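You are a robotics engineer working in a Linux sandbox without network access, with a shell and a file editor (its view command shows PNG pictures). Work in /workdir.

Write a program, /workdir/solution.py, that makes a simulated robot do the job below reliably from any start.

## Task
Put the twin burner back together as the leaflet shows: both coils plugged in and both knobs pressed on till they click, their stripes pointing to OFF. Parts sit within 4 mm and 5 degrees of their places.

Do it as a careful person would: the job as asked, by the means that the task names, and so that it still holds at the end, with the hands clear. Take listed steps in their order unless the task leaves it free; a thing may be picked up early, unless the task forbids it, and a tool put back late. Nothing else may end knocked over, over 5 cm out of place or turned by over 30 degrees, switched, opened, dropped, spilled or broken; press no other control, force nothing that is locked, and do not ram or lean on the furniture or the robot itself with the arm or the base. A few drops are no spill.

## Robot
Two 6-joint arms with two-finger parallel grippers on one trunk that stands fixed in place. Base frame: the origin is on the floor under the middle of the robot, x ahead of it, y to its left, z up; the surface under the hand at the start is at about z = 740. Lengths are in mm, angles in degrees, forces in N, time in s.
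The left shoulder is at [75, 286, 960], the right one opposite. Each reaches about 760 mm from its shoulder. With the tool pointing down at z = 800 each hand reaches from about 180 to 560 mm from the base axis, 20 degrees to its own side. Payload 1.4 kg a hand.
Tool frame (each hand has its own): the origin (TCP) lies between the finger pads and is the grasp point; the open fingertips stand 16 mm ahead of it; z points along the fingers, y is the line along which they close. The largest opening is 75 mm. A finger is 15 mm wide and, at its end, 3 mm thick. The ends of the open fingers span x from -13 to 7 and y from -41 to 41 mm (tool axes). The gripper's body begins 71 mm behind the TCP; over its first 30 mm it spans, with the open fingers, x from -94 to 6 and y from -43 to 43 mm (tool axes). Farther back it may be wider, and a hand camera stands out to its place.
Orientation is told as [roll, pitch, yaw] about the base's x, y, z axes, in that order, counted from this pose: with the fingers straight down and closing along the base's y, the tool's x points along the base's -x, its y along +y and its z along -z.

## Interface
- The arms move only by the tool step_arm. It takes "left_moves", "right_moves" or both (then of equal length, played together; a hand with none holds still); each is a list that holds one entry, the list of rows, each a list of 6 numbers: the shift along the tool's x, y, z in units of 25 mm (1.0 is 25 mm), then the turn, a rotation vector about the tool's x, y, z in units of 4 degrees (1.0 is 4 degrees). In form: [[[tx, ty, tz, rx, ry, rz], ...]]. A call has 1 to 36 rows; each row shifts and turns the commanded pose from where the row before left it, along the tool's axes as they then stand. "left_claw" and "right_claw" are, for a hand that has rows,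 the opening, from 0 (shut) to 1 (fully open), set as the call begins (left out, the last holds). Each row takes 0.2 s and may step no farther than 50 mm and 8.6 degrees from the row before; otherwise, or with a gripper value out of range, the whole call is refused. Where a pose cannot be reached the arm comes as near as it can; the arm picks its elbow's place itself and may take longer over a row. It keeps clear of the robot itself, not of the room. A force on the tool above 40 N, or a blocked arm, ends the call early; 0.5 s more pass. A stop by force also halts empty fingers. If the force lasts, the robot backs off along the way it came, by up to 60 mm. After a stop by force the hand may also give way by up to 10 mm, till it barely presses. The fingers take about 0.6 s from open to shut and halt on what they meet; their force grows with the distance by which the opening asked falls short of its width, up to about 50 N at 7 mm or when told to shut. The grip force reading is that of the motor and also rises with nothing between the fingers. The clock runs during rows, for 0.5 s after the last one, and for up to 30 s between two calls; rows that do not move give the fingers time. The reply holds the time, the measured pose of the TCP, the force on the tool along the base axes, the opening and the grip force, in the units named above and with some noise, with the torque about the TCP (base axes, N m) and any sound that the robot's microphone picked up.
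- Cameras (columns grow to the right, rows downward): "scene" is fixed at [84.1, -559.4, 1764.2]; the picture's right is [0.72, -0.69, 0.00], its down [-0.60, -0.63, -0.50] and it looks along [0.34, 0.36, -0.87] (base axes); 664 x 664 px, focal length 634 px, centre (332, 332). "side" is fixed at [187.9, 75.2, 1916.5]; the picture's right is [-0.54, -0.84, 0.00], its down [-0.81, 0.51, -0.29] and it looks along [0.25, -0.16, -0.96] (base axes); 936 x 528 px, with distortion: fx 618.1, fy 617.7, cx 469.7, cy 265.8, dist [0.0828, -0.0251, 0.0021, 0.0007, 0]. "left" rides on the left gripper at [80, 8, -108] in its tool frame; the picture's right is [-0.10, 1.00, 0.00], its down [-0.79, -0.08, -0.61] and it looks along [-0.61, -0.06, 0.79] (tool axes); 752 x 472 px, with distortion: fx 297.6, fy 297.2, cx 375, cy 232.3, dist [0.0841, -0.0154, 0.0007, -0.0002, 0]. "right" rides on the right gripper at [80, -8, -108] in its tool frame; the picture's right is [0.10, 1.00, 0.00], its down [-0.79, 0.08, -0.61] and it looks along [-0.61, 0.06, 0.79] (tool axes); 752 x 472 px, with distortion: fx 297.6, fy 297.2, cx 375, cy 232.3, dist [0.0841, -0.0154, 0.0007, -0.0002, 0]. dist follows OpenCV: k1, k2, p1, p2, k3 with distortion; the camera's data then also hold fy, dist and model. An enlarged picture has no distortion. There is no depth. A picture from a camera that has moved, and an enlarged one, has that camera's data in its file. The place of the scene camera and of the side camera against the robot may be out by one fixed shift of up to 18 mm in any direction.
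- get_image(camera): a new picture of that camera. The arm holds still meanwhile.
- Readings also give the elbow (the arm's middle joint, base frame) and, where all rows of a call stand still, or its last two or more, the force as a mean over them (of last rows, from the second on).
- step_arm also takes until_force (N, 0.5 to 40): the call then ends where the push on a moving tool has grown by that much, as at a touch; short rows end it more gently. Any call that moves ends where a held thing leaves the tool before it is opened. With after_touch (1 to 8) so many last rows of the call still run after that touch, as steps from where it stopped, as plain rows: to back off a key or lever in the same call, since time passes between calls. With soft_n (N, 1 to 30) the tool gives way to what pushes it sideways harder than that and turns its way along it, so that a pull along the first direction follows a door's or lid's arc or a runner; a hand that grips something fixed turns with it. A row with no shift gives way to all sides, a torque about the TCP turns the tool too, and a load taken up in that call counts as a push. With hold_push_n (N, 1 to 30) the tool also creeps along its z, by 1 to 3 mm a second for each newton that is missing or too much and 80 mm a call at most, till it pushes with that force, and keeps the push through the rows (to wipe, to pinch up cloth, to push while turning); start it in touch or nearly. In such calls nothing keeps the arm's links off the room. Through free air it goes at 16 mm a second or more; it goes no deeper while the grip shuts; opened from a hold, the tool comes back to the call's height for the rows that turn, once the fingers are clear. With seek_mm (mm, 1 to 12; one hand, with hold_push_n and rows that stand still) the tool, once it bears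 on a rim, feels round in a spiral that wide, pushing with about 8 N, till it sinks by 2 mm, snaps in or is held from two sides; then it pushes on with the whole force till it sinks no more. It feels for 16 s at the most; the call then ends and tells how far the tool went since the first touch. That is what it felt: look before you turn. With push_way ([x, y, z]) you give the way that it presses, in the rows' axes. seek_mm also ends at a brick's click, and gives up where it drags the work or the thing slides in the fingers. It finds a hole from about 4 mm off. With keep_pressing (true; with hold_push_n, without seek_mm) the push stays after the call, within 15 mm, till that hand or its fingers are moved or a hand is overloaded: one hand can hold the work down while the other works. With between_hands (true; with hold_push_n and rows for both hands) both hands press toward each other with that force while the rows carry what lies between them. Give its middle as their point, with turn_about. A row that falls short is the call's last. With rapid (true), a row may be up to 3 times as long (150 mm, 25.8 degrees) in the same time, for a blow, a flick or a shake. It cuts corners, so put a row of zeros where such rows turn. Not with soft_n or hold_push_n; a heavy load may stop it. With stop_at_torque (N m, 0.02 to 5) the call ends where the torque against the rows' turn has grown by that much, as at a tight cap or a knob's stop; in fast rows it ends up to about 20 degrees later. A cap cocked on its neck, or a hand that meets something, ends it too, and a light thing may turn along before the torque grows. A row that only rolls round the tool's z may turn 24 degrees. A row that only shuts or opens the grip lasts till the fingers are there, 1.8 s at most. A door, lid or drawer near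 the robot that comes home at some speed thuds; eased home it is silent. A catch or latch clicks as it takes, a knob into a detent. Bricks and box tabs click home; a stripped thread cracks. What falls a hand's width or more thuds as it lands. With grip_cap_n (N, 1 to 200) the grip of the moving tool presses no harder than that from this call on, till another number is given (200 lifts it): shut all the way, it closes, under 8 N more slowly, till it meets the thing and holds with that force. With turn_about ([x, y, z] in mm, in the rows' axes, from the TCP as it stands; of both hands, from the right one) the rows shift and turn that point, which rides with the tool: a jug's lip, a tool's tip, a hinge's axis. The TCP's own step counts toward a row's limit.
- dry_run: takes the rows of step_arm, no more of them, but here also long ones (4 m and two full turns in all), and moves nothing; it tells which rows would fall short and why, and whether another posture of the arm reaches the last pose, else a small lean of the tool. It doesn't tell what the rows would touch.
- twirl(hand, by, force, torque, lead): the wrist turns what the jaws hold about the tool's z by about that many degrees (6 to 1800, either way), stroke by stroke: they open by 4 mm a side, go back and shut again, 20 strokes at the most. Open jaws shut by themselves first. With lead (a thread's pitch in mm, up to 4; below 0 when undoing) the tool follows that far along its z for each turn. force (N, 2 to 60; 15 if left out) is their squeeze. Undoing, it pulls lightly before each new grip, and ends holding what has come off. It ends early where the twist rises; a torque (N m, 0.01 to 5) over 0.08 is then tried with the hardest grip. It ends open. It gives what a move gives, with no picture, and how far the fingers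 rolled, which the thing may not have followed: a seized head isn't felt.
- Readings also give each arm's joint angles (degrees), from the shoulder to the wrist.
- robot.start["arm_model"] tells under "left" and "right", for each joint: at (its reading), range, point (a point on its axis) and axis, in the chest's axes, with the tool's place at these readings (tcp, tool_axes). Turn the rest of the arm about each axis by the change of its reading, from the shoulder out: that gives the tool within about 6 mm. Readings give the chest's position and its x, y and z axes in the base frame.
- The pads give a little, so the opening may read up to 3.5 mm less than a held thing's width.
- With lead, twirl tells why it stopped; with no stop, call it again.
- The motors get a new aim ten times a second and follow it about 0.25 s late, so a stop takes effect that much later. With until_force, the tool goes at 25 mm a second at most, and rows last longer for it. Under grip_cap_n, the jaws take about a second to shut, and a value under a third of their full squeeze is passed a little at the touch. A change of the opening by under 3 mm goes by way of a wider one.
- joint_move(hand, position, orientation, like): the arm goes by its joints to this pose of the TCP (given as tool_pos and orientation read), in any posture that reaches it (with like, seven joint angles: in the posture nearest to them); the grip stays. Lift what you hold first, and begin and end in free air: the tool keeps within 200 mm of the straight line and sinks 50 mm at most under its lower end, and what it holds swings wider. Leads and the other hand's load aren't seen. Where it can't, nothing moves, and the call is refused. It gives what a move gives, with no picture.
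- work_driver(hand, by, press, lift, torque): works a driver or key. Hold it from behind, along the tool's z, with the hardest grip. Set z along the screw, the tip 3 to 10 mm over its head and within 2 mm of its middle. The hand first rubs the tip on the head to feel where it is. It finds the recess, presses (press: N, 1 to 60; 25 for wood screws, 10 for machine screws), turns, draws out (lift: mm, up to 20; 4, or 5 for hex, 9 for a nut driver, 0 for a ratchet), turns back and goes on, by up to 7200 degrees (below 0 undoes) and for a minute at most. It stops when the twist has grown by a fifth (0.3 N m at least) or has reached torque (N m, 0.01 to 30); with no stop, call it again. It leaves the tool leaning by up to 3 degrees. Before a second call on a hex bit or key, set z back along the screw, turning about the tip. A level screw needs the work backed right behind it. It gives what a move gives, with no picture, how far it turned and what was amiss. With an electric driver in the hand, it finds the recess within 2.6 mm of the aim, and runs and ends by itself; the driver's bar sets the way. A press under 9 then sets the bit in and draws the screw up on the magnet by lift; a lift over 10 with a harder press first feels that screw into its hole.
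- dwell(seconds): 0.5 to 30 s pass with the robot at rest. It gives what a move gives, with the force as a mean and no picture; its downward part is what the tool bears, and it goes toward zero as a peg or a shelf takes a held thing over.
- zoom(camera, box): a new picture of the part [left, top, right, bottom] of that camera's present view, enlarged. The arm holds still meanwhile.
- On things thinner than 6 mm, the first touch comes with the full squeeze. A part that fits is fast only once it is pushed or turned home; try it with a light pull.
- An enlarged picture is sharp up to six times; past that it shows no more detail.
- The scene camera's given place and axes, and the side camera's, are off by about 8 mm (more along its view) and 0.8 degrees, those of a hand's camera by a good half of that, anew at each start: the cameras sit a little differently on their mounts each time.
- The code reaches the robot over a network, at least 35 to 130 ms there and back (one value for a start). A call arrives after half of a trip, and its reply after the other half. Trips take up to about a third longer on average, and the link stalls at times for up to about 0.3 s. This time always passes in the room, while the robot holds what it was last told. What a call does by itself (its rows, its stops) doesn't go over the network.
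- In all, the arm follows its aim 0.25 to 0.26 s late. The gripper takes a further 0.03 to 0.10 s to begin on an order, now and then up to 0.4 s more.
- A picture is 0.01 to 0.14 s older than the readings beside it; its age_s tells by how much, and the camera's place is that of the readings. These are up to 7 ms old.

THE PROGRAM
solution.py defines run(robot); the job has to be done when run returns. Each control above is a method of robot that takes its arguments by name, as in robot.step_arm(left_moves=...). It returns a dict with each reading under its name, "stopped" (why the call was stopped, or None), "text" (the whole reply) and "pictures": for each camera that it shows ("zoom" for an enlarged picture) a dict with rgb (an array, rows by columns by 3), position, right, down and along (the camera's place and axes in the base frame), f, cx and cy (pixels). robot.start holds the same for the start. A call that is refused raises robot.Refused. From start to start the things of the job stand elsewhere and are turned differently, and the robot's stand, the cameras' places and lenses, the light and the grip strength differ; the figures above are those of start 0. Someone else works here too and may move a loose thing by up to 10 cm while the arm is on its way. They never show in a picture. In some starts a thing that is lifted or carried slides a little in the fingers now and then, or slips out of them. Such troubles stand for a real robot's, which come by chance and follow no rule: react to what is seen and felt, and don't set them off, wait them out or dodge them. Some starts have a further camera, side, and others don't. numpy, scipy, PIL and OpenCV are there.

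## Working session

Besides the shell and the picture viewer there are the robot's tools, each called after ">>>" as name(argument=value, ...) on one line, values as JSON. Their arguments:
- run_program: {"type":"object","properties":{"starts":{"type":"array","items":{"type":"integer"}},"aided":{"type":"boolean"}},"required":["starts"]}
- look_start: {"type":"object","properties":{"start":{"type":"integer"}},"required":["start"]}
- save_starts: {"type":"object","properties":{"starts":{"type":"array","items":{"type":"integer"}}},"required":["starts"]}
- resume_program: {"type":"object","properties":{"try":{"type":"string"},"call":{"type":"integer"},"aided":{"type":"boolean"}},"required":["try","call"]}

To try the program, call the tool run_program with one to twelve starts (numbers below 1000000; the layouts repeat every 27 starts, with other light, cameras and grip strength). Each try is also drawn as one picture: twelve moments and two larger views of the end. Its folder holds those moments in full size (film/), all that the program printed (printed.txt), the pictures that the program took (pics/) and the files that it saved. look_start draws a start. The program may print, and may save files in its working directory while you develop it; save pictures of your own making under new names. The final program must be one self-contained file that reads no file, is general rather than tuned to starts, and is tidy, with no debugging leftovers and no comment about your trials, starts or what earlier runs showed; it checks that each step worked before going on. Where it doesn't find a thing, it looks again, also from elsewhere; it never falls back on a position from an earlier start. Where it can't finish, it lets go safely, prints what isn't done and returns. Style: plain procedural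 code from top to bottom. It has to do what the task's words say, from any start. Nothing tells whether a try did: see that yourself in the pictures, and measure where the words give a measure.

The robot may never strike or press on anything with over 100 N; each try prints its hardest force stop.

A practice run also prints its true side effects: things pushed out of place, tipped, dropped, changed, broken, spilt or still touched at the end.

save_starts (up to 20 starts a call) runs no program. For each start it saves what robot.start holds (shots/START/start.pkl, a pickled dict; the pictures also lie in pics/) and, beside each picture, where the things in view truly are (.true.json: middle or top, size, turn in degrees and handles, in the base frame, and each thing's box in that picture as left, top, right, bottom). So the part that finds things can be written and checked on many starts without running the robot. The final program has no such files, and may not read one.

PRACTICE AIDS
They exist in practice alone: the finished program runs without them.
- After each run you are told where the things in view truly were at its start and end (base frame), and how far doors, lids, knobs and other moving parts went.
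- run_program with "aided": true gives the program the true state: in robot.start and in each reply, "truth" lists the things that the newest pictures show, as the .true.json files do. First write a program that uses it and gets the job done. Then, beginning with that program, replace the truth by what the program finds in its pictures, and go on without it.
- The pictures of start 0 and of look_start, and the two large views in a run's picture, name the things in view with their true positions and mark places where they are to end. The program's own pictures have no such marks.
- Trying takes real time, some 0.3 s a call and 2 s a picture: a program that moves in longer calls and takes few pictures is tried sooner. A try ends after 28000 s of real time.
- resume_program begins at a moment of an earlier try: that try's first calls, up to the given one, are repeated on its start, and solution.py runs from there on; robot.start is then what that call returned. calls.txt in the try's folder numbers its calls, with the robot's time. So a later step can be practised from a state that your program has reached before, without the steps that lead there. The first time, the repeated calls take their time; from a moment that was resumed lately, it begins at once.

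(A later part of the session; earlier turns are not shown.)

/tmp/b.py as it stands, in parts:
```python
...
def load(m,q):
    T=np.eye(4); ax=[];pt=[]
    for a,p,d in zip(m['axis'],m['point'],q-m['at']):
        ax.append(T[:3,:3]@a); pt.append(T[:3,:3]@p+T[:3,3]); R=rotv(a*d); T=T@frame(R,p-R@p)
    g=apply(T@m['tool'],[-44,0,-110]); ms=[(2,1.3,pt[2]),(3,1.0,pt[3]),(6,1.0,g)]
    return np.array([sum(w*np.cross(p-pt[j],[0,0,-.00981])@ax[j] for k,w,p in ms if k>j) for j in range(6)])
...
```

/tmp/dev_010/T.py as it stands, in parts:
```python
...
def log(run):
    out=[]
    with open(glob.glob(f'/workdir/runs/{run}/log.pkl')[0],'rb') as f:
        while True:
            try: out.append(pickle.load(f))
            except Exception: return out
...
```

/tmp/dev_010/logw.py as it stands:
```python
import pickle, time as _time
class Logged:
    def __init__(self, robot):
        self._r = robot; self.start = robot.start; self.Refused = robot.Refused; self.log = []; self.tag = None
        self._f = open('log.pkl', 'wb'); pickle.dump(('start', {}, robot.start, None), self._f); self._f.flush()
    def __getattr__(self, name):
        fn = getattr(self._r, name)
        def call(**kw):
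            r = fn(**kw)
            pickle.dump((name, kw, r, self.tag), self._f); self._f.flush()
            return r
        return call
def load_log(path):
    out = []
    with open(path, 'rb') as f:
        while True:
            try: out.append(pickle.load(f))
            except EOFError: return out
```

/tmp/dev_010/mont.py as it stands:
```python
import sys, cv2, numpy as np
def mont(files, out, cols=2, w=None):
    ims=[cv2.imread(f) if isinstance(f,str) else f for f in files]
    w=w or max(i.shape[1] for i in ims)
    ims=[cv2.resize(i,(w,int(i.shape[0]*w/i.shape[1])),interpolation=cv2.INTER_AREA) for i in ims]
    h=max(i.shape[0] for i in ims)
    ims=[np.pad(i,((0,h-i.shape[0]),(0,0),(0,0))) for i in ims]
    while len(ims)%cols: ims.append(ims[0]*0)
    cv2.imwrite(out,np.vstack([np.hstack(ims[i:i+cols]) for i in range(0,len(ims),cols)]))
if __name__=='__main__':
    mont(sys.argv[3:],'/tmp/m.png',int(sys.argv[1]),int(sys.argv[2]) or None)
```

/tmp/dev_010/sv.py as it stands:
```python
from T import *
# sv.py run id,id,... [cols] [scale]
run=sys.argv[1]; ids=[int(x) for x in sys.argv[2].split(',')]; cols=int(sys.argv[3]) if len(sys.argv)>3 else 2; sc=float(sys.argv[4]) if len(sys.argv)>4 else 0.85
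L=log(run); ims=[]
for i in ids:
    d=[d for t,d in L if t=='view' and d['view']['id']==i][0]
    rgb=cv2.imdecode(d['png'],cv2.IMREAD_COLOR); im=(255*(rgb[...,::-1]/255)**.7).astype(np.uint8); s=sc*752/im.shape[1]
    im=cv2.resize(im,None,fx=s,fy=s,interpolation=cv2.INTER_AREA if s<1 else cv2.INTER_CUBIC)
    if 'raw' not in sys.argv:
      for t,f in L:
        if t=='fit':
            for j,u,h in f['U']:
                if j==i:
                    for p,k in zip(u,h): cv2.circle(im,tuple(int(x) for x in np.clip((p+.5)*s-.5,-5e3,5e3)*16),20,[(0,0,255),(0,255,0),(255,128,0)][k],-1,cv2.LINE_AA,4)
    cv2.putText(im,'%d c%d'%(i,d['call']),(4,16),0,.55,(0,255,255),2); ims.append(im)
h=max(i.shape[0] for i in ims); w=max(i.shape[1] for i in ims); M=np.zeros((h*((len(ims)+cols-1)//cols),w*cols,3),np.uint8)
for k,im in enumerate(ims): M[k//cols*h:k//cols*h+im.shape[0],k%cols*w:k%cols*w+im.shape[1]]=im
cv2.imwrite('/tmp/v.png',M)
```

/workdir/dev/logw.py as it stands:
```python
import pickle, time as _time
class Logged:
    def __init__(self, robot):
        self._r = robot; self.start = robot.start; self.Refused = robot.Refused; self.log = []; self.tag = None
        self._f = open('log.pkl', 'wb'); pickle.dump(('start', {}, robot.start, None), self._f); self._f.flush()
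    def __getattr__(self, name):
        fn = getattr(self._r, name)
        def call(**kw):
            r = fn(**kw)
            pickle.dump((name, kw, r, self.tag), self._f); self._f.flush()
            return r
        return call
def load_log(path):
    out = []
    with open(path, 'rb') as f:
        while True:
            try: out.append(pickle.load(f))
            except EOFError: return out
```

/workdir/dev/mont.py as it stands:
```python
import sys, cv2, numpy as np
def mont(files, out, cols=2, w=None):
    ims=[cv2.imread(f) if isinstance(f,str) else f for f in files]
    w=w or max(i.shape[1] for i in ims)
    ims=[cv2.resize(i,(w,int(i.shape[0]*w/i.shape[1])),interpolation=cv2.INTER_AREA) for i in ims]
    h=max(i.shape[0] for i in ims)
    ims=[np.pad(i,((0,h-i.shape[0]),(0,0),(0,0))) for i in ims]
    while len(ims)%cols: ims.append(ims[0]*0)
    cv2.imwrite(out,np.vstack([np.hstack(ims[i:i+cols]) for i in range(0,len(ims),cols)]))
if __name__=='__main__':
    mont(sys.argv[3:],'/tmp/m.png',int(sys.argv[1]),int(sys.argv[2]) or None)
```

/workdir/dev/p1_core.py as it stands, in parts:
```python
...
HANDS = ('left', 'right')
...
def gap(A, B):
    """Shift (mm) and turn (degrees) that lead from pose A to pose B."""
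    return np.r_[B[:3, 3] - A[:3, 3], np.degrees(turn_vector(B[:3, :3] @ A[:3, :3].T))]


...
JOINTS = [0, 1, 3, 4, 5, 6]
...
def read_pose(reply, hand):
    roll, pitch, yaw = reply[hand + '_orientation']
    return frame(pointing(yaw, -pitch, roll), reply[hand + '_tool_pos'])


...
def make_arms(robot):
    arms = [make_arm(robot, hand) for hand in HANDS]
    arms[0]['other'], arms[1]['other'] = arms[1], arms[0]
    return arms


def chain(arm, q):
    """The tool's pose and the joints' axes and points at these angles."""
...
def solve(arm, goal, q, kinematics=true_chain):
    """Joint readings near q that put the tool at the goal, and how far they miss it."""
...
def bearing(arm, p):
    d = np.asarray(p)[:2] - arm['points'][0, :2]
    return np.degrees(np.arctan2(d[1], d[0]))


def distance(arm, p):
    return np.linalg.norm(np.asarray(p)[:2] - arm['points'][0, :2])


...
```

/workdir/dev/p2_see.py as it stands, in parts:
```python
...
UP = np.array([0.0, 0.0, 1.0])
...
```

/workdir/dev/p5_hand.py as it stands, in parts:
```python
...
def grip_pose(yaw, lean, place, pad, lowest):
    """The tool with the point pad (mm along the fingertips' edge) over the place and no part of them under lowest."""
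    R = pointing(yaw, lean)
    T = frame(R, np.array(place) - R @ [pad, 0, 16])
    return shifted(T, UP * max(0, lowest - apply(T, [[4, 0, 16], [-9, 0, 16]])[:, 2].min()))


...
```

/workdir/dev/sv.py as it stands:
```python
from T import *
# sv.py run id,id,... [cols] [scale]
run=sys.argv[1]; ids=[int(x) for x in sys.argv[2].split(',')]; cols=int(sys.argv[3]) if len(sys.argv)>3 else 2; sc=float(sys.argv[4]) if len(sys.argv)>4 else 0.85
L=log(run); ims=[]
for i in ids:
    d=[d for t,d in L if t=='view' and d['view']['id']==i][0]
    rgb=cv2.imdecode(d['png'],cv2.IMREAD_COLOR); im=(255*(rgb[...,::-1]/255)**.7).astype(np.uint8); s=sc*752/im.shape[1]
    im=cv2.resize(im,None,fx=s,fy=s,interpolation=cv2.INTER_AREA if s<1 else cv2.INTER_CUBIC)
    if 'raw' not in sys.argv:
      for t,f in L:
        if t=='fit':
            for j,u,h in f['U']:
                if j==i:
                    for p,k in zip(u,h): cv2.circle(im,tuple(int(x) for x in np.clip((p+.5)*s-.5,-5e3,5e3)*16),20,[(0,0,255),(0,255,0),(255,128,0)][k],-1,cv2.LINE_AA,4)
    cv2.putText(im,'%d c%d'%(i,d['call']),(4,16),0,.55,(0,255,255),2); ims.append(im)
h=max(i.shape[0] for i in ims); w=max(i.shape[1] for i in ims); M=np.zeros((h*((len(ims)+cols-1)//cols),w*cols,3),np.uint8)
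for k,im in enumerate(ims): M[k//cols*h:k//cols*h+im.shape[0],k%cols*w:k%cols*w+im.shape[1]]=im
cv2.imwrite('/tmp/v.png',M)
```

```bash
cd /workdir; dev/py dev/sv.py 014_start2 110,111,130,131 2 0.9; cp /tmp/v.png /tmp/v1.png; dev/py dev/sv.py 014_start9 103,104,107,108 2 0.9; cp /tmp/v.png /tmp/v2.png;  dev/py dev/sv.py 014_start1 160,162,163,164 2 0.9
```

```text
(no output)
```

View /tmp/v1.png

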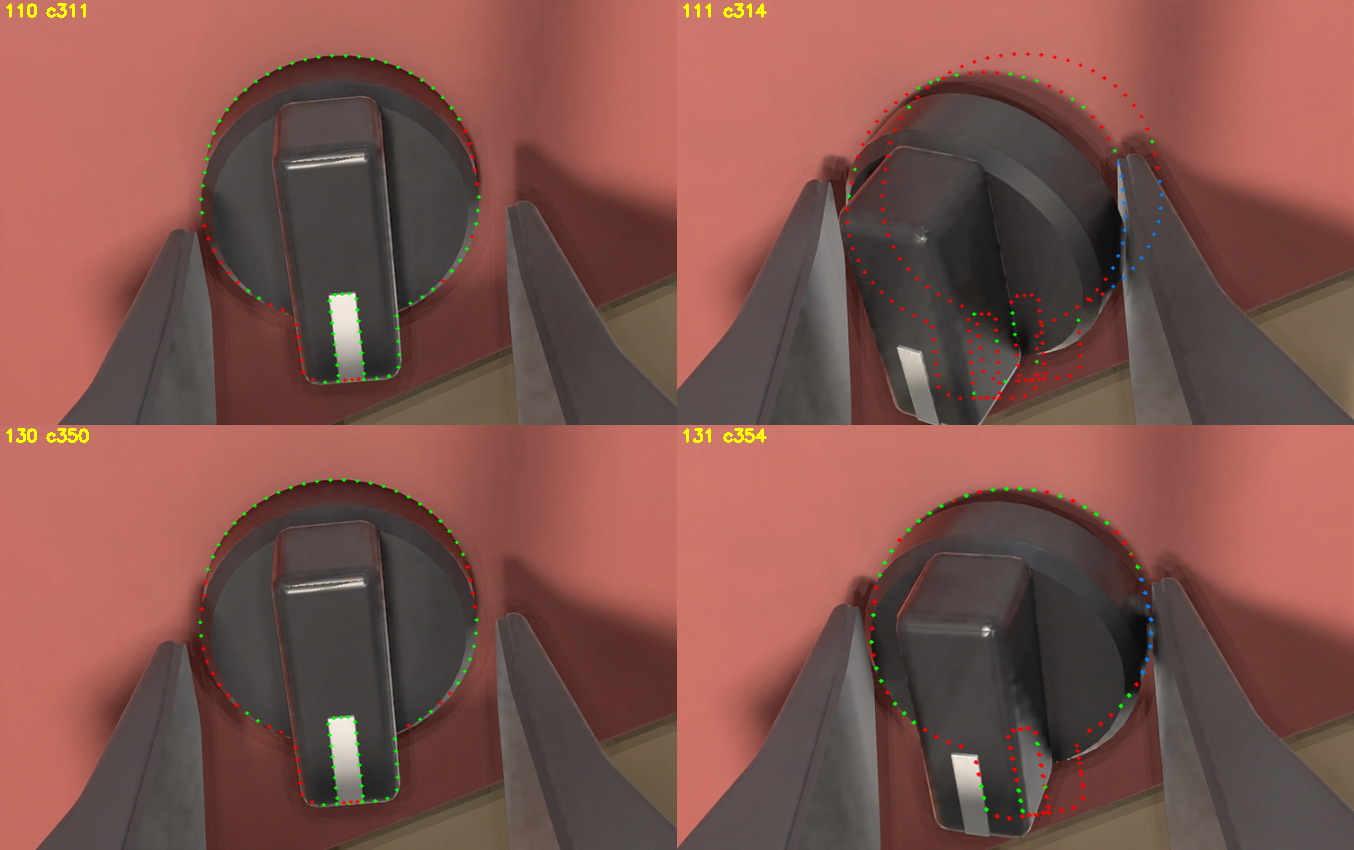

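View /tmp/v2.png

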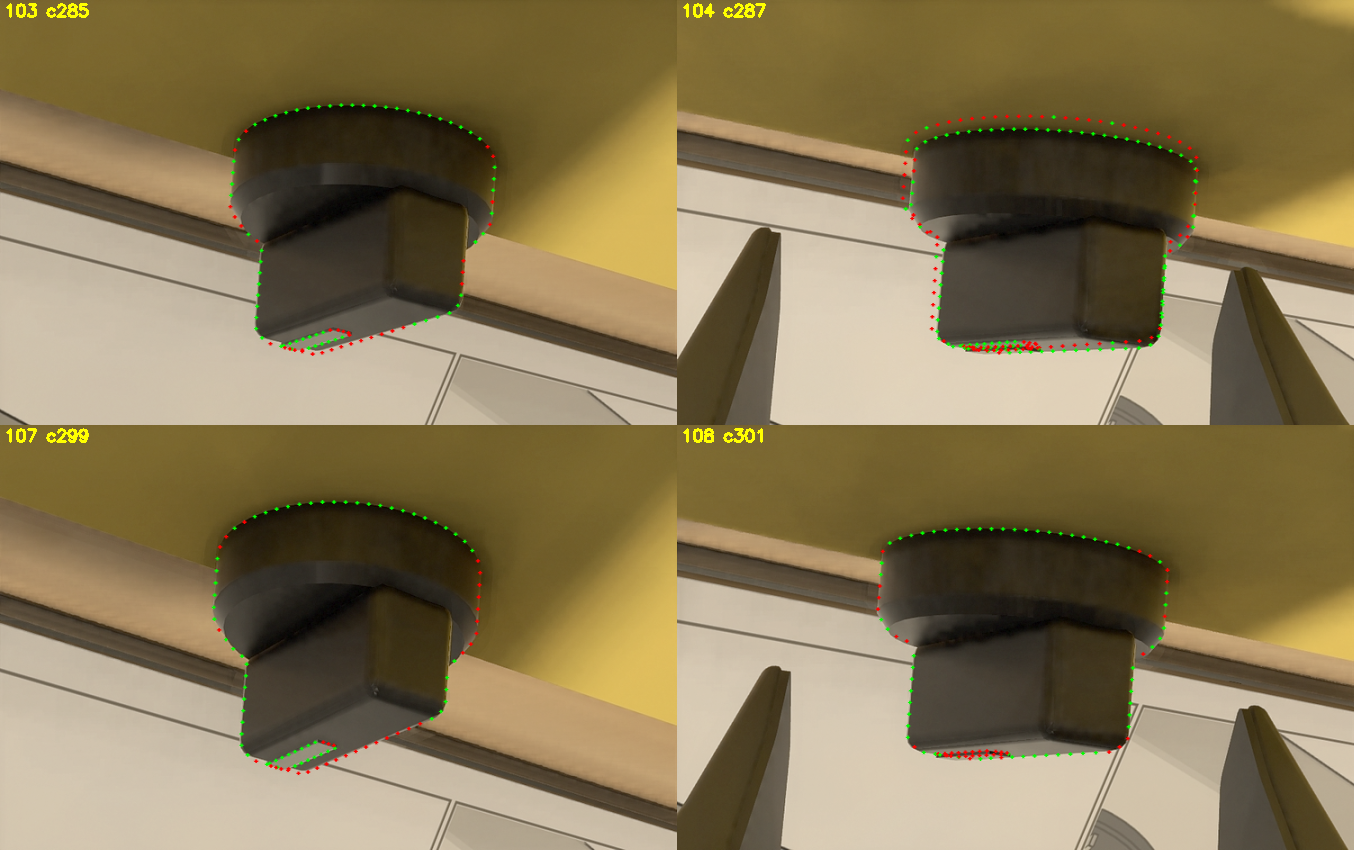

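View /tmp/v.png

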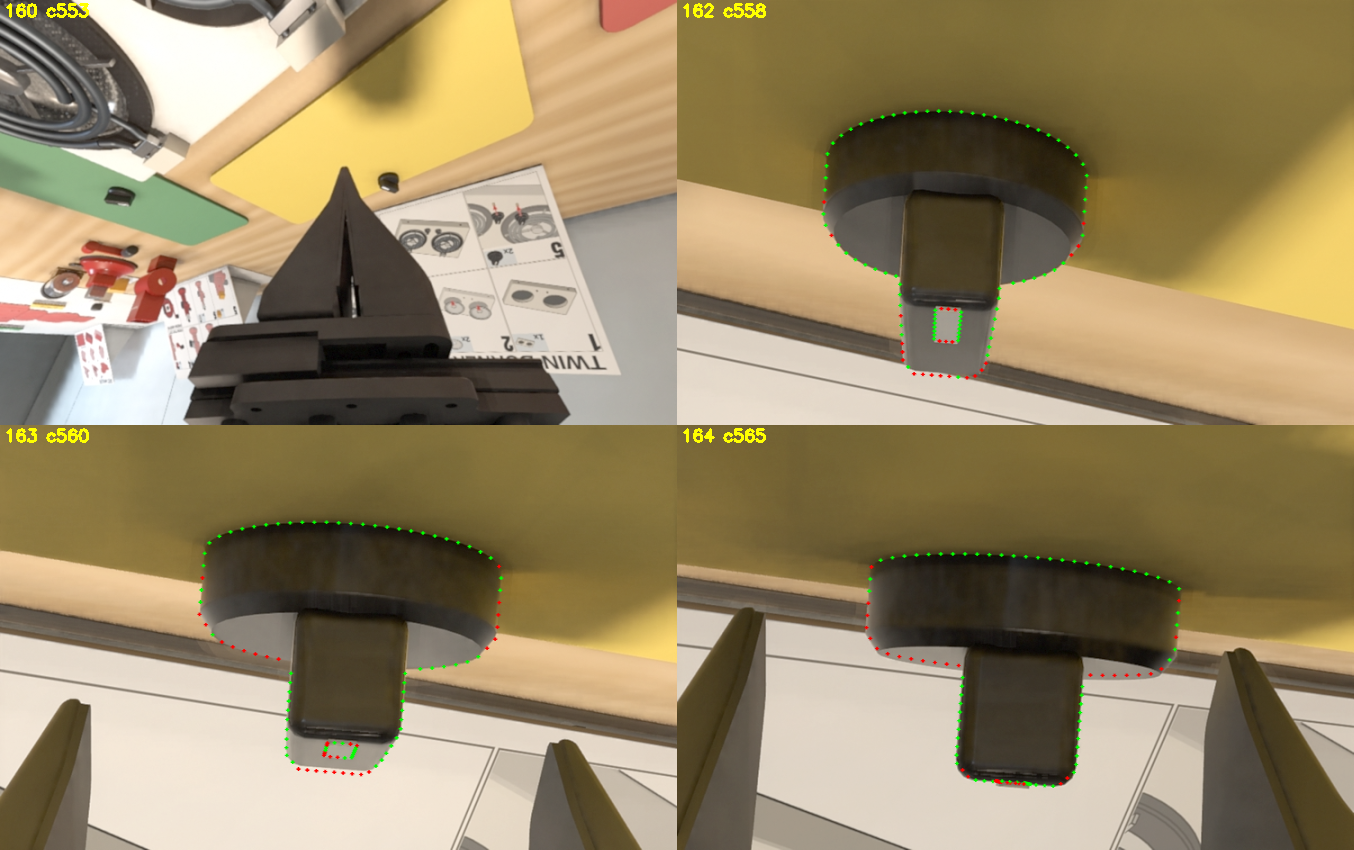

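```bash
cd /workdir; cat dev/feas.py; ls shots | tr '\n' ' '; dev/py - <<'E'
from T import *
s=pickle.load(open('/workdir/shots/0/start.pkl','rb'))
for h in HANDS:
    m=s['arm_model'][h]; print(h); 
    for k in m: print(k,np.array(m[k]).round(2).tolist())
E
```

```text
from T import *
class R: pass
def lean_of(T): return np.degrees(np.arccos(-T[2,2]))
for s in range(20):
    r=R(); r.start=pickle.load(open(f'/workdir/shots/{s}/start.pkl','rb')); tr={}
    for f in glob.glob(f'/workdir/shots/{s}/pics/*.true.json'):
        j=json.load(open(f))
        for t in (j if isinstance(j,list) else j['things']): tr[t['name'],tuple(t['centre'])]=t
    tr=list(tr.values()); b=[t for t in tr if t['name']=='twin burner base'][0]
    arms=make_arms(r); t0=time.time()
    cell=dict(arms=arms,done={('bowl',k):frame(p=[0,100.8*k,-19.5]) for k in (1,-1)},clutter=[],base=frame(spin(b['yaw']+90),[b['centre'][0]+1,b['centre'][1],DECK]),vacant=[np.r_[P[:2,3],BOARD]+45*AHEAD for P in true_poses(tr,'bowl')]+[np.r_[P[:2,3],BOARD]-45*AHEAD for P in true_poses(tr,'ring')])
    out='%2d %s'%(s,b['centre'][:2])
    for kind in sys.argv[1:]:
        for P in true_poses(tr,kind):
            side=1 if P[1,3]>b['centre'][1] else -1; txt=' | %s(%d,%d)'%(kind[0],*P[:2,3])
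            c=choose_grip(cell,kind,P,kind,seats_for(cell,kind,side),40 if kind=='knob' else np.inf)
            if not c and kind=='knob': c=choose_grip(cell,kind,P,'skirt',rests_for(cell)); txt+=' sk'
            if c:
                arm,g,seat=c; txt+=' %s tw%.0f l%.0f e%.0f/%.0f'%(arm['hand'][0],wrap(yaw_of(P@g)-180-bearing(arm,P[:3,3])),lean_of(g),np.degrees(posture(arm,P@g)[2]),np.degrees(posture(arm,seat@g)[2]))
                if 'sk' in txt: txt+=' r%.0f'%wrap(yaw_of(seat)-bearing(arm,seat[:3,3]))
            else: txt+=' NONE r%.0f'%min(distance(a,P[:3,3]) for a in arms)
            out+=txt
    print(out,'%.1fs'%(time.time()-t0))
0 1 10 11 12 13 14 15 16 17 18 19 2 3 4 5 6 7 8 9 left
at [42.42, 12.79, 0.0, 90.0, 76.15, 88.83, 41.63]
range [[-148.0, 173.0], [-88.0, 118.0], [0.0, 0.0], [2.0, 175.0], [-88.0, 88.0], [2.0, 178.0], [-118.0, 118.0]]
point [[60.0, 300.0, -40.9], [74.7, 286.5, 0.0], [74.7, 286.5, 0.0], [117.9, 247.1, 257.4], [304.1, 76.9, 261.7], [334.3, 49.4, 188.5], [305.1, 75.1, 152.4]]
axis [[0.0, 0.0, -1.0], [0.67, 0.74, 0.0], [0.0, 0.0, 0.0], [0.67, 0.74, 0.0], [0.67, 0.74, 0.0], [0.74, -0.67, 0.02], [0.0, 0.03, 1.0]]Traceback (most recent call last):
  File "<stdin>", line 5, in <module>
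numpy._core._exceptions._UFuncOutputCastingError: Cannot cast ufunc 'multiply' output from dtype('float64') to dtype('bool') with casting rule 'same_kind'
```

```bash
cd /workdir; dev/py - <<'E'
from T import *
class R: pass
r=R(); r.start=pickle.load(open('/workdir/shots/9/start.pkl','rb')); arms=make_arms(r); arm=arms[1]
for P in ([688,-7,748],[728,-72,748]):
    P=np.array(P,float); b=bearing(arm,P); print('dist',distance(arm,P))
    for tw in range(-180,181,15):
        row=[]
        for lean in (-50,-45,-40,-30,-20,20,30,40,45,50,55,60):
            T=grip_pose(b+tw,lean,P+UP,-2.5,749)
            best=None
            for q6 in (-100,0,100):
                q0=np.radians([0,70,60,30,90,q6]); q0[0]=arm['at'][0]+np.radians(b-bearing(arm,arm['tool'][:3,3]))*np.sign(arm['axes'][0,2])
                q,m=solve(arm,T,q0); q,m=solve(arm,T,q)
                if m<0.3: best=q
            row.append('   .    ' if best is None else '%3.0f/%4.0f'%(np.degrees(best[2]),np.degrees(best[5])))
        if any('/' in x for x in row): print('%4d'%tw,' '.join(row))
print(); 
for s in range(20):
    tr={}
    for f in glob.glob(f'/workdir/shots/{s}/pics/*.true.json'):
        j=json.load(open(f))
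        for t in (j if isinstance(j,list) else j['things']): tr[t['name'],tuple(t['centre'])]=t
    print(s,[(t['centre'][:2],int(min(distance(a,t['centre']) for a in arms))) for t in tr.values() if t['name']=='heat knob'],[t['centre'][:2] for t in tr.values() if t['name'] in('heating coil','twin burner base')])
E
```

```text
dist 693.0790791821667
 -30    .        .        .        .        .        .        .        .        .        .      28/  23  43/  21
 -15    .        .        .        .        .        .        .        .        .      33/  12  48/  11  57/  10
   0    .        .        .        .        .        .        .        .        .      39/   0  52/   0  61/   0
  15    .        .        .        .        .        .        .        .        .      33/ -12  48/ -11  57/ -10
  30    .        .        .        .        .        .        .        .        .        .      28/ -23  43/ -21
dist 705.9331483929623
 -30    .        .        .        .        .        .        .        .        .        .        .      28/  20
 -15    .        .        .        .        .        .        .        .        .        .      36/  11  48/  10
   0    .        .        .        .        .        .        .        .        .        .      42/   0  53/   0
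  15    .        .        .        .        .        .        .        .        .        .      36/ -11  48/ -10
  30    .        .        .        .        .        .        .        .        .        .        .      28/ -20

0 [([556.0, -43.0], 558), ([645.0, -40.0], 640)] [[357.0, -40.0], [596.0, 87.0], [596.0, -167.0]]
1 [([490.0, -432.0], 449), ([728.0, -72.0], 705)] [[364.0, -96.0], [646.0, 37.0], [646.0, -217.0]]
2 [([565.0, 29.0], 573), ([671.0, 34.0], 666)] [[357.0, 10.0], [596.0, 137.0], [596.0, -117.0]]
3 [([545.0, 74.0], 535), ([598.0, 45.0], 595)] [[357.0, 60.0], [596.0, 187.0], [596.0, -67.0]]
4 [([538.0, 58.0], 535), ([671.0, -205.0], 618)] [[357.0, 60.0], [596.0, 187.0], [596.0, -67.0]]
5 [([560.0, 69.0], 550), ([667.0, 74.0], 647)] [[357.0, 60.0], [596.0, 187.0], [596.0, -67.0]]
6 [([491.0, -52.0], 497), ([546.0, -47.0], 547)] [[307.0, -40.0], [546.0, 87.0], [546.0, -167.0]]
7 [([528.0, -76.0], 518), ([593.0, -104.0], 567)] [[357.0, -90.0], [596.0, 37.0], [596.0, -217.0]]
8 [([574.0, -59.0], 567), ([677.0, -30.0], 673)] [[357.0, -40.0], [596.0, 87.0], [596.0, -167.0]]
9 [([603.0, 22.0], 610), ([688.0, 7.0], 693)] [[357.0, 10.0], [596.0, 137.0], [596.0, -117.0]]
10 [([602.0, 76.0], 586), ([620.0, -234.0], 563)] [[357.0, 60.0], [596.0, 187.0], [596.0, -67.0]]
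11 [([603.0, -223.0], 548), ([595.0, 60.0], 586)] [[307.0, 60.0], [546.0, 187.0], [546.0, -67.0]]
12 [([560.0, 66.0], 552), ([667.0, 46.0], 658)] [[357.0, 60.0], [596.0, 187.0], [596.0, -67.0]]
13 [([519.0, -40.0], 527), ([594.0, -66.0], 583)] [[357.0, -40.0], [596.0, 87.0], [596.0, -167.0]]
14 [([562.0, -16.0], 576), ([678.0, -50.0], 666)] [[357.0, -40.0], [596.0, 87.0], [596.0, -167.0]]
15 [([573.0, -25.0], 582), ([672.0, -30.0], 669)] [[357.0, -40.0], [596.0, 87.0], [596.0, -167.0]]
16 [([668.0, 46.0], 659), ([404.0, -202.0], 357)] [[357.0, 60.0], [596.0, 187.0], [596.0, -67.0]]
17 [([542.0, -51.0], 542), ([659.0, -63.0], 644)] [[357.0, -40.0], [596.0, 87.0], [596.0, -167.0]]
18 [([525.0, -90.0], 510), ([589.0, -109.0], 562)] [[307.0, -90.0], [546.0, 37.0], [546.0, -217.0]]
19 [([586.0, -62.0], 577), ([409.0, 196.0], 364)] [[357.0, -40.0], [596.0, 87.0], [596.0, -167.0]]
```

```bash
cd /workdir; cat > dev/pl.py <<'E'
from T import *
run=sys.argv[1]; a,b=int(sys.argv[2]),int(sys.argv[3]); D=lambda x:np.degrees(x).round(1)
for t,d in log(run):
    if t=='play' and a<=d['call']<=b:
        print(d['call'],d['by'],'want',D(d['want']),'dwant',D(d['want']-d['q0']),'err',D(d['q']-d['want']),'trail',D(d['aim']-d['q']),'learnt',D(d['learnt'][:,1:4]).ravel())
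E
dev/py dev/pl.py 014_start1 555 568; echo; dev/py dev/pl.py 014_start9 283 334; dev/py - <<'E'
from T import *
class R: pass
L=log('014_start9'); r=R(); r.start=pickle.load(open('/workdir/shots/9/start.pkl','rb')); arms=make_arms(r); arm=arms[1]
for t,d in L:
    if t=='call' and d['name']=='step_arm' and 283<=d['call']<=290:
        q=np.radians(d['reply']['right_joint angles'])[JOINTS]; print(d['call'],gap(chain(arm,q)[0],read_pose(d['reply'],'right')), d['reply']['text'][:0])
print([d['reply']['text'] for t,d in L if t=='call' and d['call'] in (288,290)])
E
```

```text
555 swing want [-22.9   6.5 102.6  71.7  90.4  -3.8] dwant [-56.6 -44.3  62.4   3.9   0.6  -3.5] err [ 0.2  0.4 -0.1 -0.1  0.4 -0. ] trail [-0.6 -1.6  0.9  1.4  0.6 -0.7] learnt [-0.  -0.3  0.3 -0.  -0.3  0.3]
556 swing want [19.2 67.8 41.3 16.6 89.7  0.7] dwant [ 41.9  61.  -61.7 -53.9  -0.3   3.5] err [ 0.2  0.2 -0.1  0.4 -0.3  0.1] trail [ 0.2  1.7 -1.1 -2.  -0.6  0.7] learnt [-0.   0.   0.3 -0.1 -0.  -0. ]
557 glide want [19.2 72.7 40.9 12.1 89.7  0.7] dwant [-0.2  4.7 -0.3 -5.   0.3 -0.1] err [-0.1  0.5 -0.6  0.4  0.2  0.1] trail [-0.2  1.5 -0.6 -2.   0.7 -0.8] learnt [-0.1  0.3  0.  -0.4  0.1 -0.1]
559 glide want [18.9 80.  32.5 14.2 91.2  0.7] dwant [-0.2  6.8 -7.8  1.7  1.2 -0.1] err [-0.1 -0.8  2.1 -0.4 -0.1 -0.1] trail [-0.3  2.5 -2.9  2.1  0.9 -0.7] learnt [ 0.2 -1.2  0.1  0.1 -1.1  0.1]
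561 settle want [18.8 79.7 34.6 12.  90.7  0.5] dwant [ 0.   0.5  0.  -1.8 -0.4  0. ] err [-0.   0.2 -2.  -0.8 -0.1  0. ] trail [-0.3  2.1 -0.9 -1.  -0.9 -0.7] learnt [ 0.1 -1.2  0.6  0.  -1.1  0.3]
562 settle want [18.8 79.9 34.1 12.4 90.6  0.2] dwant [ 0.   0.   1.4  1.2  0.  -0.3] err [-0.  -0.  -0.3  0.5 -0.2 -0.2] trail [-0.3  2.1  0.3  1.7 -0.7 -0.6] learnt [ 0.1 -1.1  0.5  0.  -1.   0. ]
563 glide want [18.9 82.1 32.1 12.6 91.   0.6] dwant [ 0.1  2.2 -1.6 -0.3  0.6  0.5] err [ 0.2  0.7 -2.1 -0.1  0.   0. ] trail [ 0.2  1.4 -0.2 -1.3  0.8  0.8] learnt [ 0.1 -1.1  0.5  0.  -1.   0. ]
564 glide want [18.9 82.3 32.  12.5 91.   0.6] dwant [-0.2 -0.5  2.  -0.  -0.  -0. ] err [-0.1  0.3 -0.7 -0.4  0.   0.1] trail [-0.2 -2.3  0.9 -0.9  0.8  0.7] learnt [ 0.1 -1.1  0.5  0.  -1.   0. ]
568 glide want [18.8 73.5 41.8 10.7 91.1  0.7] dwant [ 0.  -9.1 10.4 -1.4  0.   0. ] err [-0.   0.8 -0.9  0.   0.   0. ] trail [-0.2 -2.7  1.1 -1.4  0.7  0.7] learnt [ 0.  -0.9  0.5 -0.1 -0.7 -0. ]

283 swing want [26.1 65.5 42.3 20.1 89.9  2. ] dwant [ -4.6  22.2 -12.2 -36.8  -0.3  -1.6] err [ 0.  -0.3  1.   0.4  0.1 -0. ] trail [-0.5  2.3 -2.6 -1.8 -1.  -0.8] learnt [-0.1 -0.7  0.5 -0.1 -0.7  0.2]
284 glide want [26.1 68.4 47.3 12.2 89.9  2. ] dwant [-0.   3.2  4.  -8.2 -0.1  0. ] err [-0.3  0.5 -0.5 -0.3 -0.3 -0.1] trail [-0.1  1.4  0.9 -1.1 -0.7 -0.7] learnt [-0.2 -0.6  0.5 -0.4 -0.4  0.2]
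286 glide want [26.3 80.6 30.7 15.8 90.3  2.5] dwant [  0.6  11.7 -16.1   3.8   0.7   0.5] err [-0.1 -0.  -0.2  1.   0.1 -0.1] trail [ 0.4  1.7 -1.5  1.   0.8  0.8] learnt [-0.2 -0.6  0.2 -0.4 -0.4 -0.4]
288 settle want [26.3 83.6 25.9 16.9 89.2  3.7] dwant [ 0.   3.  -4.6  0.  -1.2  1.3] err [-0.   0.5 -2.1 -0.2 -0.1 -0.3] trail [ 0.4  1.3  0.3  1.2 -0.9  1.1] learnt [-0.3  0.5  0.2 -0.7 -0.  -0.4]
289 settle want [26.3 84.  25.  17.2 89.1  3.7] dwant [0.  0.  1.2 0.5 0.  0.3] err [ 0.   1.9 -2.   0.2 -0.  -0. ] trail [ 0.4 -0.7  3.2  1.2 -0.9  1. ] learnt [-0.3  1.2  0.2 -0.7  1.2 -0.5]
290 glide want [27.  91.4 18.  25.5 91.9  4. ] dwant [ 0.7  5.4 -5.   8.1  2.8  0.3] err [ -0.3  -5.3   5.8 -10.   -0.4   0.1] trail [0. 0. 0. 0. 0. 0.] learnt [-0.3  1.2  0.2 -0.7  1.2 -0.5]
292 glide want [26.7 70.9 46.5  7.6 91.5  4.1] dwant [  0.  -14.8  22.3  -7.4   0.    0. ] err [-0.  -1.6  1.  -1.1  0.  -0. ] trail [-0.  -0.8  1.4 -0.6 -0.1 -0. ] learnt [-0.3  1.2  0.8 -0.7  1.2 -0.3]
293 glide want [26.7 66.2 43.8 13.3 91.6  4.1] dwant [-0.  -3.  -3.7  6.7 -0.  -0. ] err [-0.  -1.3  1.1 -0.9 -0.1 -0. ] trail [-0.  -0.9 -1.6  2.6 -0.   0. ] learnt [ 0.6 -0.1  0.8 -0.1  0.2  0.4]
294 swing want [31.1 43.9 52.9 58.2 90.2  3.5] dwant [  4.4 -21.    8.   45.8  -1.4  -0.6] err [ 0.1 -1.4  1.8 -0.7 -0.2 -0.1] trail [ 0.3  0.1 -0.5  2.5 -0.8 -0.6] learnt [ 0.6 -0.4  0.8 -0.1 -0.8  0.4]
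297 swing want [26.5 65.5 42.4 19.8 89.7  2.2] dwant [ -4.7  23.  -12.3 -37.7  -0.3  -1.2] err [-0.3 -1.1  0.1 -0.  -0.3  0. ] trail [-0.1  3.1 -1.5 -1.3 -0.5 -0.7] learnt [ 0.7 -0.3  0.5  0.3 -0.5  0.2]
298 glide want [26.5 68.3 47.2 12.3 89.7  2.2] dwant [ 0.3  3.9  4.7 -7.5  0.3 -0. ] err [ 0.2 -1.1 -0.  -0.1  0.1  0.1] trail [ 0.2  3.4  0.7 -1.2  0.8 -0.8] learnt [ 1.2 -0.3  0.6  1.1 -0.5  0.3]
300 glide want [26.7 80.8 30.1 16.5 90.8  2.5] dwant [  0.1  13.6 -17.1   4.2   1.    0.3] err [-0.  -0.5  0.7  0.2 -0.3 -0.1] trail [ 0.1  3.7 -2.1  1.9  1.2  0.9] learnt [ 1.2 -0.3  0.5  1.1 -0.5  0.1]
302 settle want [26.7 83.3 26.7 16.7 90.5  2.5] dwant [ 0.   2.9 -4.   0.   0.   0. ] err [ 0.  -1.1  2.5 -0.7  0.  -0. ] trail [ 0.1  4.2 -4.   2.6  1.2  0.9] learnt [ 1.2 -1.2  0.5  1.2 -1.2  0.2]
303 settle want [26.7 82.2 29.2 14.7 90.5  2.4] dwant [ 0.   0.   0.  -1.3  0.   0. ] err [ 0.   1.6 -2.6 -1.8  0.2  0.1] trail [ 0.1  2.6 -1.3  0.5  1.   0.8] learnt [ 1.2 -1.2  1.2  1.2 -1.2  0.5]
304 glide want [26.8 81.6 30.1 17.5 91.1  3.1] dwant [ 0.1 -2.2  3.5  4.5  0.5  0.6] err [-0.2  6.7 -9.4 -0.5 -0.5  0.5] trail [0. 0. 0. 0. 0. 0.] learnt [ 1.2 -1.2  1.2  1.2 -1.2  0.5]
306 glide want [26.6 72.7 45.1  8.3 90.6  3.6] dwant [  0.  -19.6  32.1 -12.4   0.    0. ] err [ 0.  -0.4  0.1 -1.   0.   0. ] trail [-0.  -0.5 -0.2  0.4 -0.1 -0. ] learnt [ 1.2 -1.2  1.2  1.2 -1.2  0.5]
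307 glide want [26.7 65.6 44.2 15.  90.6  3.6] dwant [ 0.  -6.8 -1.   7.8  0.   0. ] err [-0.  -2.4  2.3 -3.4 -0.   0. ] trail [-0.   1.  -4.1  5.6 -0.1 -0.1] learnt [ 1.2 -1.2  1.2  1.2 -1.2  1.2]
308 swing want [31.1 43.9 52.9 58.2 90.2  3.5] dwant [  4.5 -19.3   6.5  46.6  -0.5  -0.2] err [ 0.4 -1.4  2.1 -1.2  0.   0.1] trail [-0.   0.8 -2.2  3.9 -0.9 -0.8] learnt [ 1.2 -1.2  1.2  1.2 -1.2  1.2]
311 swing want [26.4 65.5 42.6 19.7 89.7  2.1] dwant [ -5.1  23.  -12.5 -37.3  -0.4  -1.4] err [-0.1 -1.   1.4 -1.5  0.3 -0.1] trail [-0.3  3.7 -3.2  0.4 -1.2 -0.6] learnt [ 1.  -1.2  0.7  1.  -1.2  0.7]
312 glide want [26.4 68.2 47.3 12.2 89.7  2.1] dwant [ 0.1  3.7  3.4 -5.9 -0.3  0.1] err [-0.  -0.4 -0.3 -1.3  0.1 -0. ] trail [-0.4  3.4  0.3  0.2 -1.1  0.8] learnt [ 1.1 -1.1  1.2  1.2 -1.   1. ]
314 glide want [26.3 80.8 30.2 16.3 89.9  2.3] dwant [ -0.1  13.  -16.7   5.4   0.1   0.2] err [ 0.1 -1.2  1.9 -1.3 -0.2 -0.2] trail [-0.4  4.5 -4.2  4.1 -0.9  1. ] learnt [ 1.2 -1.2  1.2  1.2 -1.2  1.2]
316 settle want [26.4 82.1 29.3 15.  90.4  3. ] dwant [ 0.   2.4 -2.7  0.   0.7  0.8] err [-0.1 -0.3  0.2  1.1 -0.3 -0. ] trail [-0.3  3.6 -2.6  3.   1.2  0.9] learnt [ 1.2 -1.2  1.2  1.2 -1.2  1.2]
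317 settle want [26.3 82.8 27.8 16.1 90.1  3.2] dwant [ 0.   1.  -1.8  0.   0.   0.3] err [-0.   0.1 -0.7  0.4  0.5  0.1] trail [-0.3  3.3 -1.7  2.6  0.7  0.8] learnt [ 1.2 -0.8  1.2  1.2 -1.1  1.2]
318 glide want [26.5 89.1 18.  23.1 90.8  3.3] dwant [ 0.2  6.3 -9.1  6.6  0.2  0. ] err [ 0.1 -3.4  6.8 -5.3 -0.1  0.2] trail [0. 0. 0. 0. 0. 0.] learnt [ 1.2 -0.8  1.2  1.2 -1.1  1.2]
320 glide want [26.5 70.8 46.3  8.4 90.7  3.4] dwant [  0.  -14.9  22.3  -7.4   0.    0. ] err [ 0.  -0.1 -0.4 -1.2  0.1  0. ] trail [-0.  -0.8  0.5  0.5  0.   0. ] learnt [ 1.2 -0.8  1.2  1.2 -1.1  1.2]
321 glide want [26.6 67.2 41.6 15.  90.7  3.4] dwant [-0.  -3.5 -4.4  7.8 -0.  -0. ] err [-0.1 -1.1  0.9 -1.7 -0.1 -0. ] trail [ 0.  -0.2 -2.5  4.3  0.1  0.1] learnt [ 1.2 -1.1  1.2  0.9 -1.   1.2]
322 swing want [31.1 43.9 52.9 58.2 90.2  3.5] dwant [  4.6 -22.2  10.5  45.   -0.5   0.1] err [ 0.2 -2.   2.9 -1.2 -0.1  0. ] trail [ 0.1  1.4 -2.8  3.9 -0.9 -0.1] learnt [ 1.2 -1.1  1.2  0.9 -1.   1.2]
325 swing want [26.4 65.5 42.4 19.8 89.6  2.2] dwant [ -4.9  23.6 -13.4 -37.2  -0.5  -1.3] err [-0.3 -1.9  2.4 -1.5 -0.2 -0. ] trail [-0.2  4.5 -4.2  0.4 -0.8 -0.7] learnt [ 1.2 -1.2  0.7  1.2 -1.2  0.7]
326 glide want [26.4 68.3 47.2 12.3 89.6  2.2] dwant [ 0.3  4.7  2.4 -6.   0.2  0. ] err [ 0.1 -0.2  0.  -1.6  0.1  0.1] trail [ 0.2  3.5 -0.1  0.4  1.  -0.8] learnt [ 1.2 -1.2  1.2  1.2 -1.2  1. ]
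328 glide want [26.6 80.6 30.8 15.7 90.4  2.3] dwant [  0.1  12.6 -16.5   4.9   0.7   0.1] err [-0.  -2.2  4.1 -2.7 -0.  -0.1] trail [ 0.2  5.5 -6.4  5.6  1.  -0.8] learnt [ 1.2 -1.2  1.2  1.2 -1.2  1.2]
330 settle want [26.6 80.7 32.3 13.  90.3  2.8] dwant [ 0.   2.3 -2.6  0.   0.   0.5] err [ 0.  -0.8  0.6  2.1  0.3 -0.1] trail [ 0.2  4.1 -2.9  3.5  0.7  0.9] learnt [ 1.2 -1.2  1.2  1.2 -1.2  1.2]
331 settle want [26.6 81.8 29.7 15.1 90.7  3.7] dwant [ 0.   1.9 -3.2  0.   0.   1.1] err [ 0.  -0.9  1.3 -0.   0.  -0. ] trail [ 0.2  4.2 -3.7  3.5  0.6  0.9] learnt [ 1.2 -1.2  1.2  1.2 -1.2  1.2]
332 glide want [26.8 91.7 18.  25.6 91.2  3.3] dwant [  0.2  10.8 -13.   10.6   0.5  -0.4] err [ -0.1  -6.5   5.  -10.   -0.2   0.3] trail [0. 0. 0. 0. 0. 0.] learnt [ 1.2 -1.2  1.2  1.2 -1.2  1.2]
334 glide want [26.7 70.6 46.6  8.5 91.   3.6] dwant [  0.  -14.6  21.8  -7.1   0.    0. ] err [-0.1  1.3 -1.9  1.2  0.   0. ] trail [ 0.1 -2.2  1.9 -1.9  0.1  0. ] learnt [ 0.7 -0.3  0.4  0.7 -0.3  0.6]
283 [ 0.01  0.31  0.03  0.1  -0.01  0.08] 
284 [ 0.1  -0.18 -0.29 -0.    0.03  0.08] 
286 [ 0.22 -0.47 -0.74 -0.06  0.02 -0.06] 
288 [ 0.5  -0.36  0.24 -0.05 -0.03 -0.02] 
289 [ 0.24 -0.14 -0.42  0.03 -0.01 -0.03] 
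290 [ 0.49 -0.09  0.49  0.03 -0.11  0.02] 
["t: 433.1\nleft_tool_pos: [266.5, 400.6, 956.1]\nleft_orientation: [-1.3, 4.3, 20.1]\nleft_ft_force: [3.3, 0.4, -0.7]\nleft_mean force: [2.47, 0.45, -0.34]\nleft_moment: [0.1, -0.01, 0.06]\nleft_width: 0.1\nleft_grip_force: 39.7\nleft_joint angles: [-25.6, 4.7, 0.0, 106.0, 73.7, 89.1, -5.5]\nleft_elbow: [96.4, 316.4, 1223.0]\nright_tool_pos: [691.8, 17.5, 797.1]\nright_orientation: [5.7, -55.2, 20.4]\nright_ft_force: [-12.5, -7.4, 3.9]\nright_mean force: [-13.72, -7.28, 3.27]\nright_moment: [-0.06, -0.18, -0.07]\nright_width: 51.3\nright_grip_force: 0.1\nright_joint angles: [26.3, 84.0, 0.0, 23.9, 16.7, 89.1, 3.4]\nright_elbow: [316.2, -176.0, 987.6]\nright joints allow a turn about the tool's z of: [110.0, -120.0]\nchest position: [-0.1, -0.0, 960.2]\nchest axes: [[1.0, 0.0, 0.0], [0.0, 1.0, 0.0], [0.0, 0.0, 1.0]]", "t: 435.8\nleft_tool_pos: [266.8, 401.1, 956.0]\nleft_orientation: [-1.2, 4.2, 20.1]\nleft_ft_force: [0.8, 0.5, -1.1]\nleft_mean force: [2.38, 0.16, 0.01]\nleft_moment: [0.01, 0.02, 0.0]\nleft_width: 0.1\nleft_grip_force: 40.2\nleft_joint angles: [-25.6, 4.7, 0.0, 106.0, 73.6, 89.2, -5.5]\nleft_elbow: [96.4, 316.4, 1223.0]\nright_tool_pos: [689.8, 15.1, 775.5]\nright_orientation: [4.2, -54.4, 19.7]\nright_ft_force: [2.1, 1.4, -0.5]\nright_mean force: [-22.67, -12.25, 12.08]\nright_moment: [-0.06, 0.1, -0.01]\nright_width: 51.3\nright_grip_force: 0.0\nright_joint angles: [26.7, 86.1, 0.0, 23.9, 15.6, 91.5, 4.1]\nright_elbow: [313.6, -172.8, 976.3]\nright joints allow a turn about the tool's z of: [110.0, -120.0]\nchest position: [-0.1, -0.0, 960.2]\nchest axes: [[1.0, 0.0, 0.0], [0.0, 1.0, 0.0], [0.0, 0.0, 1.0]]\nstops so far: 1, the hardest at 40 N\nstopped in row 4 (right hand): the force on the tool passed its limit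 at 40 N (the readings are from after the stop); the commanded pose is now the measured one"]
```

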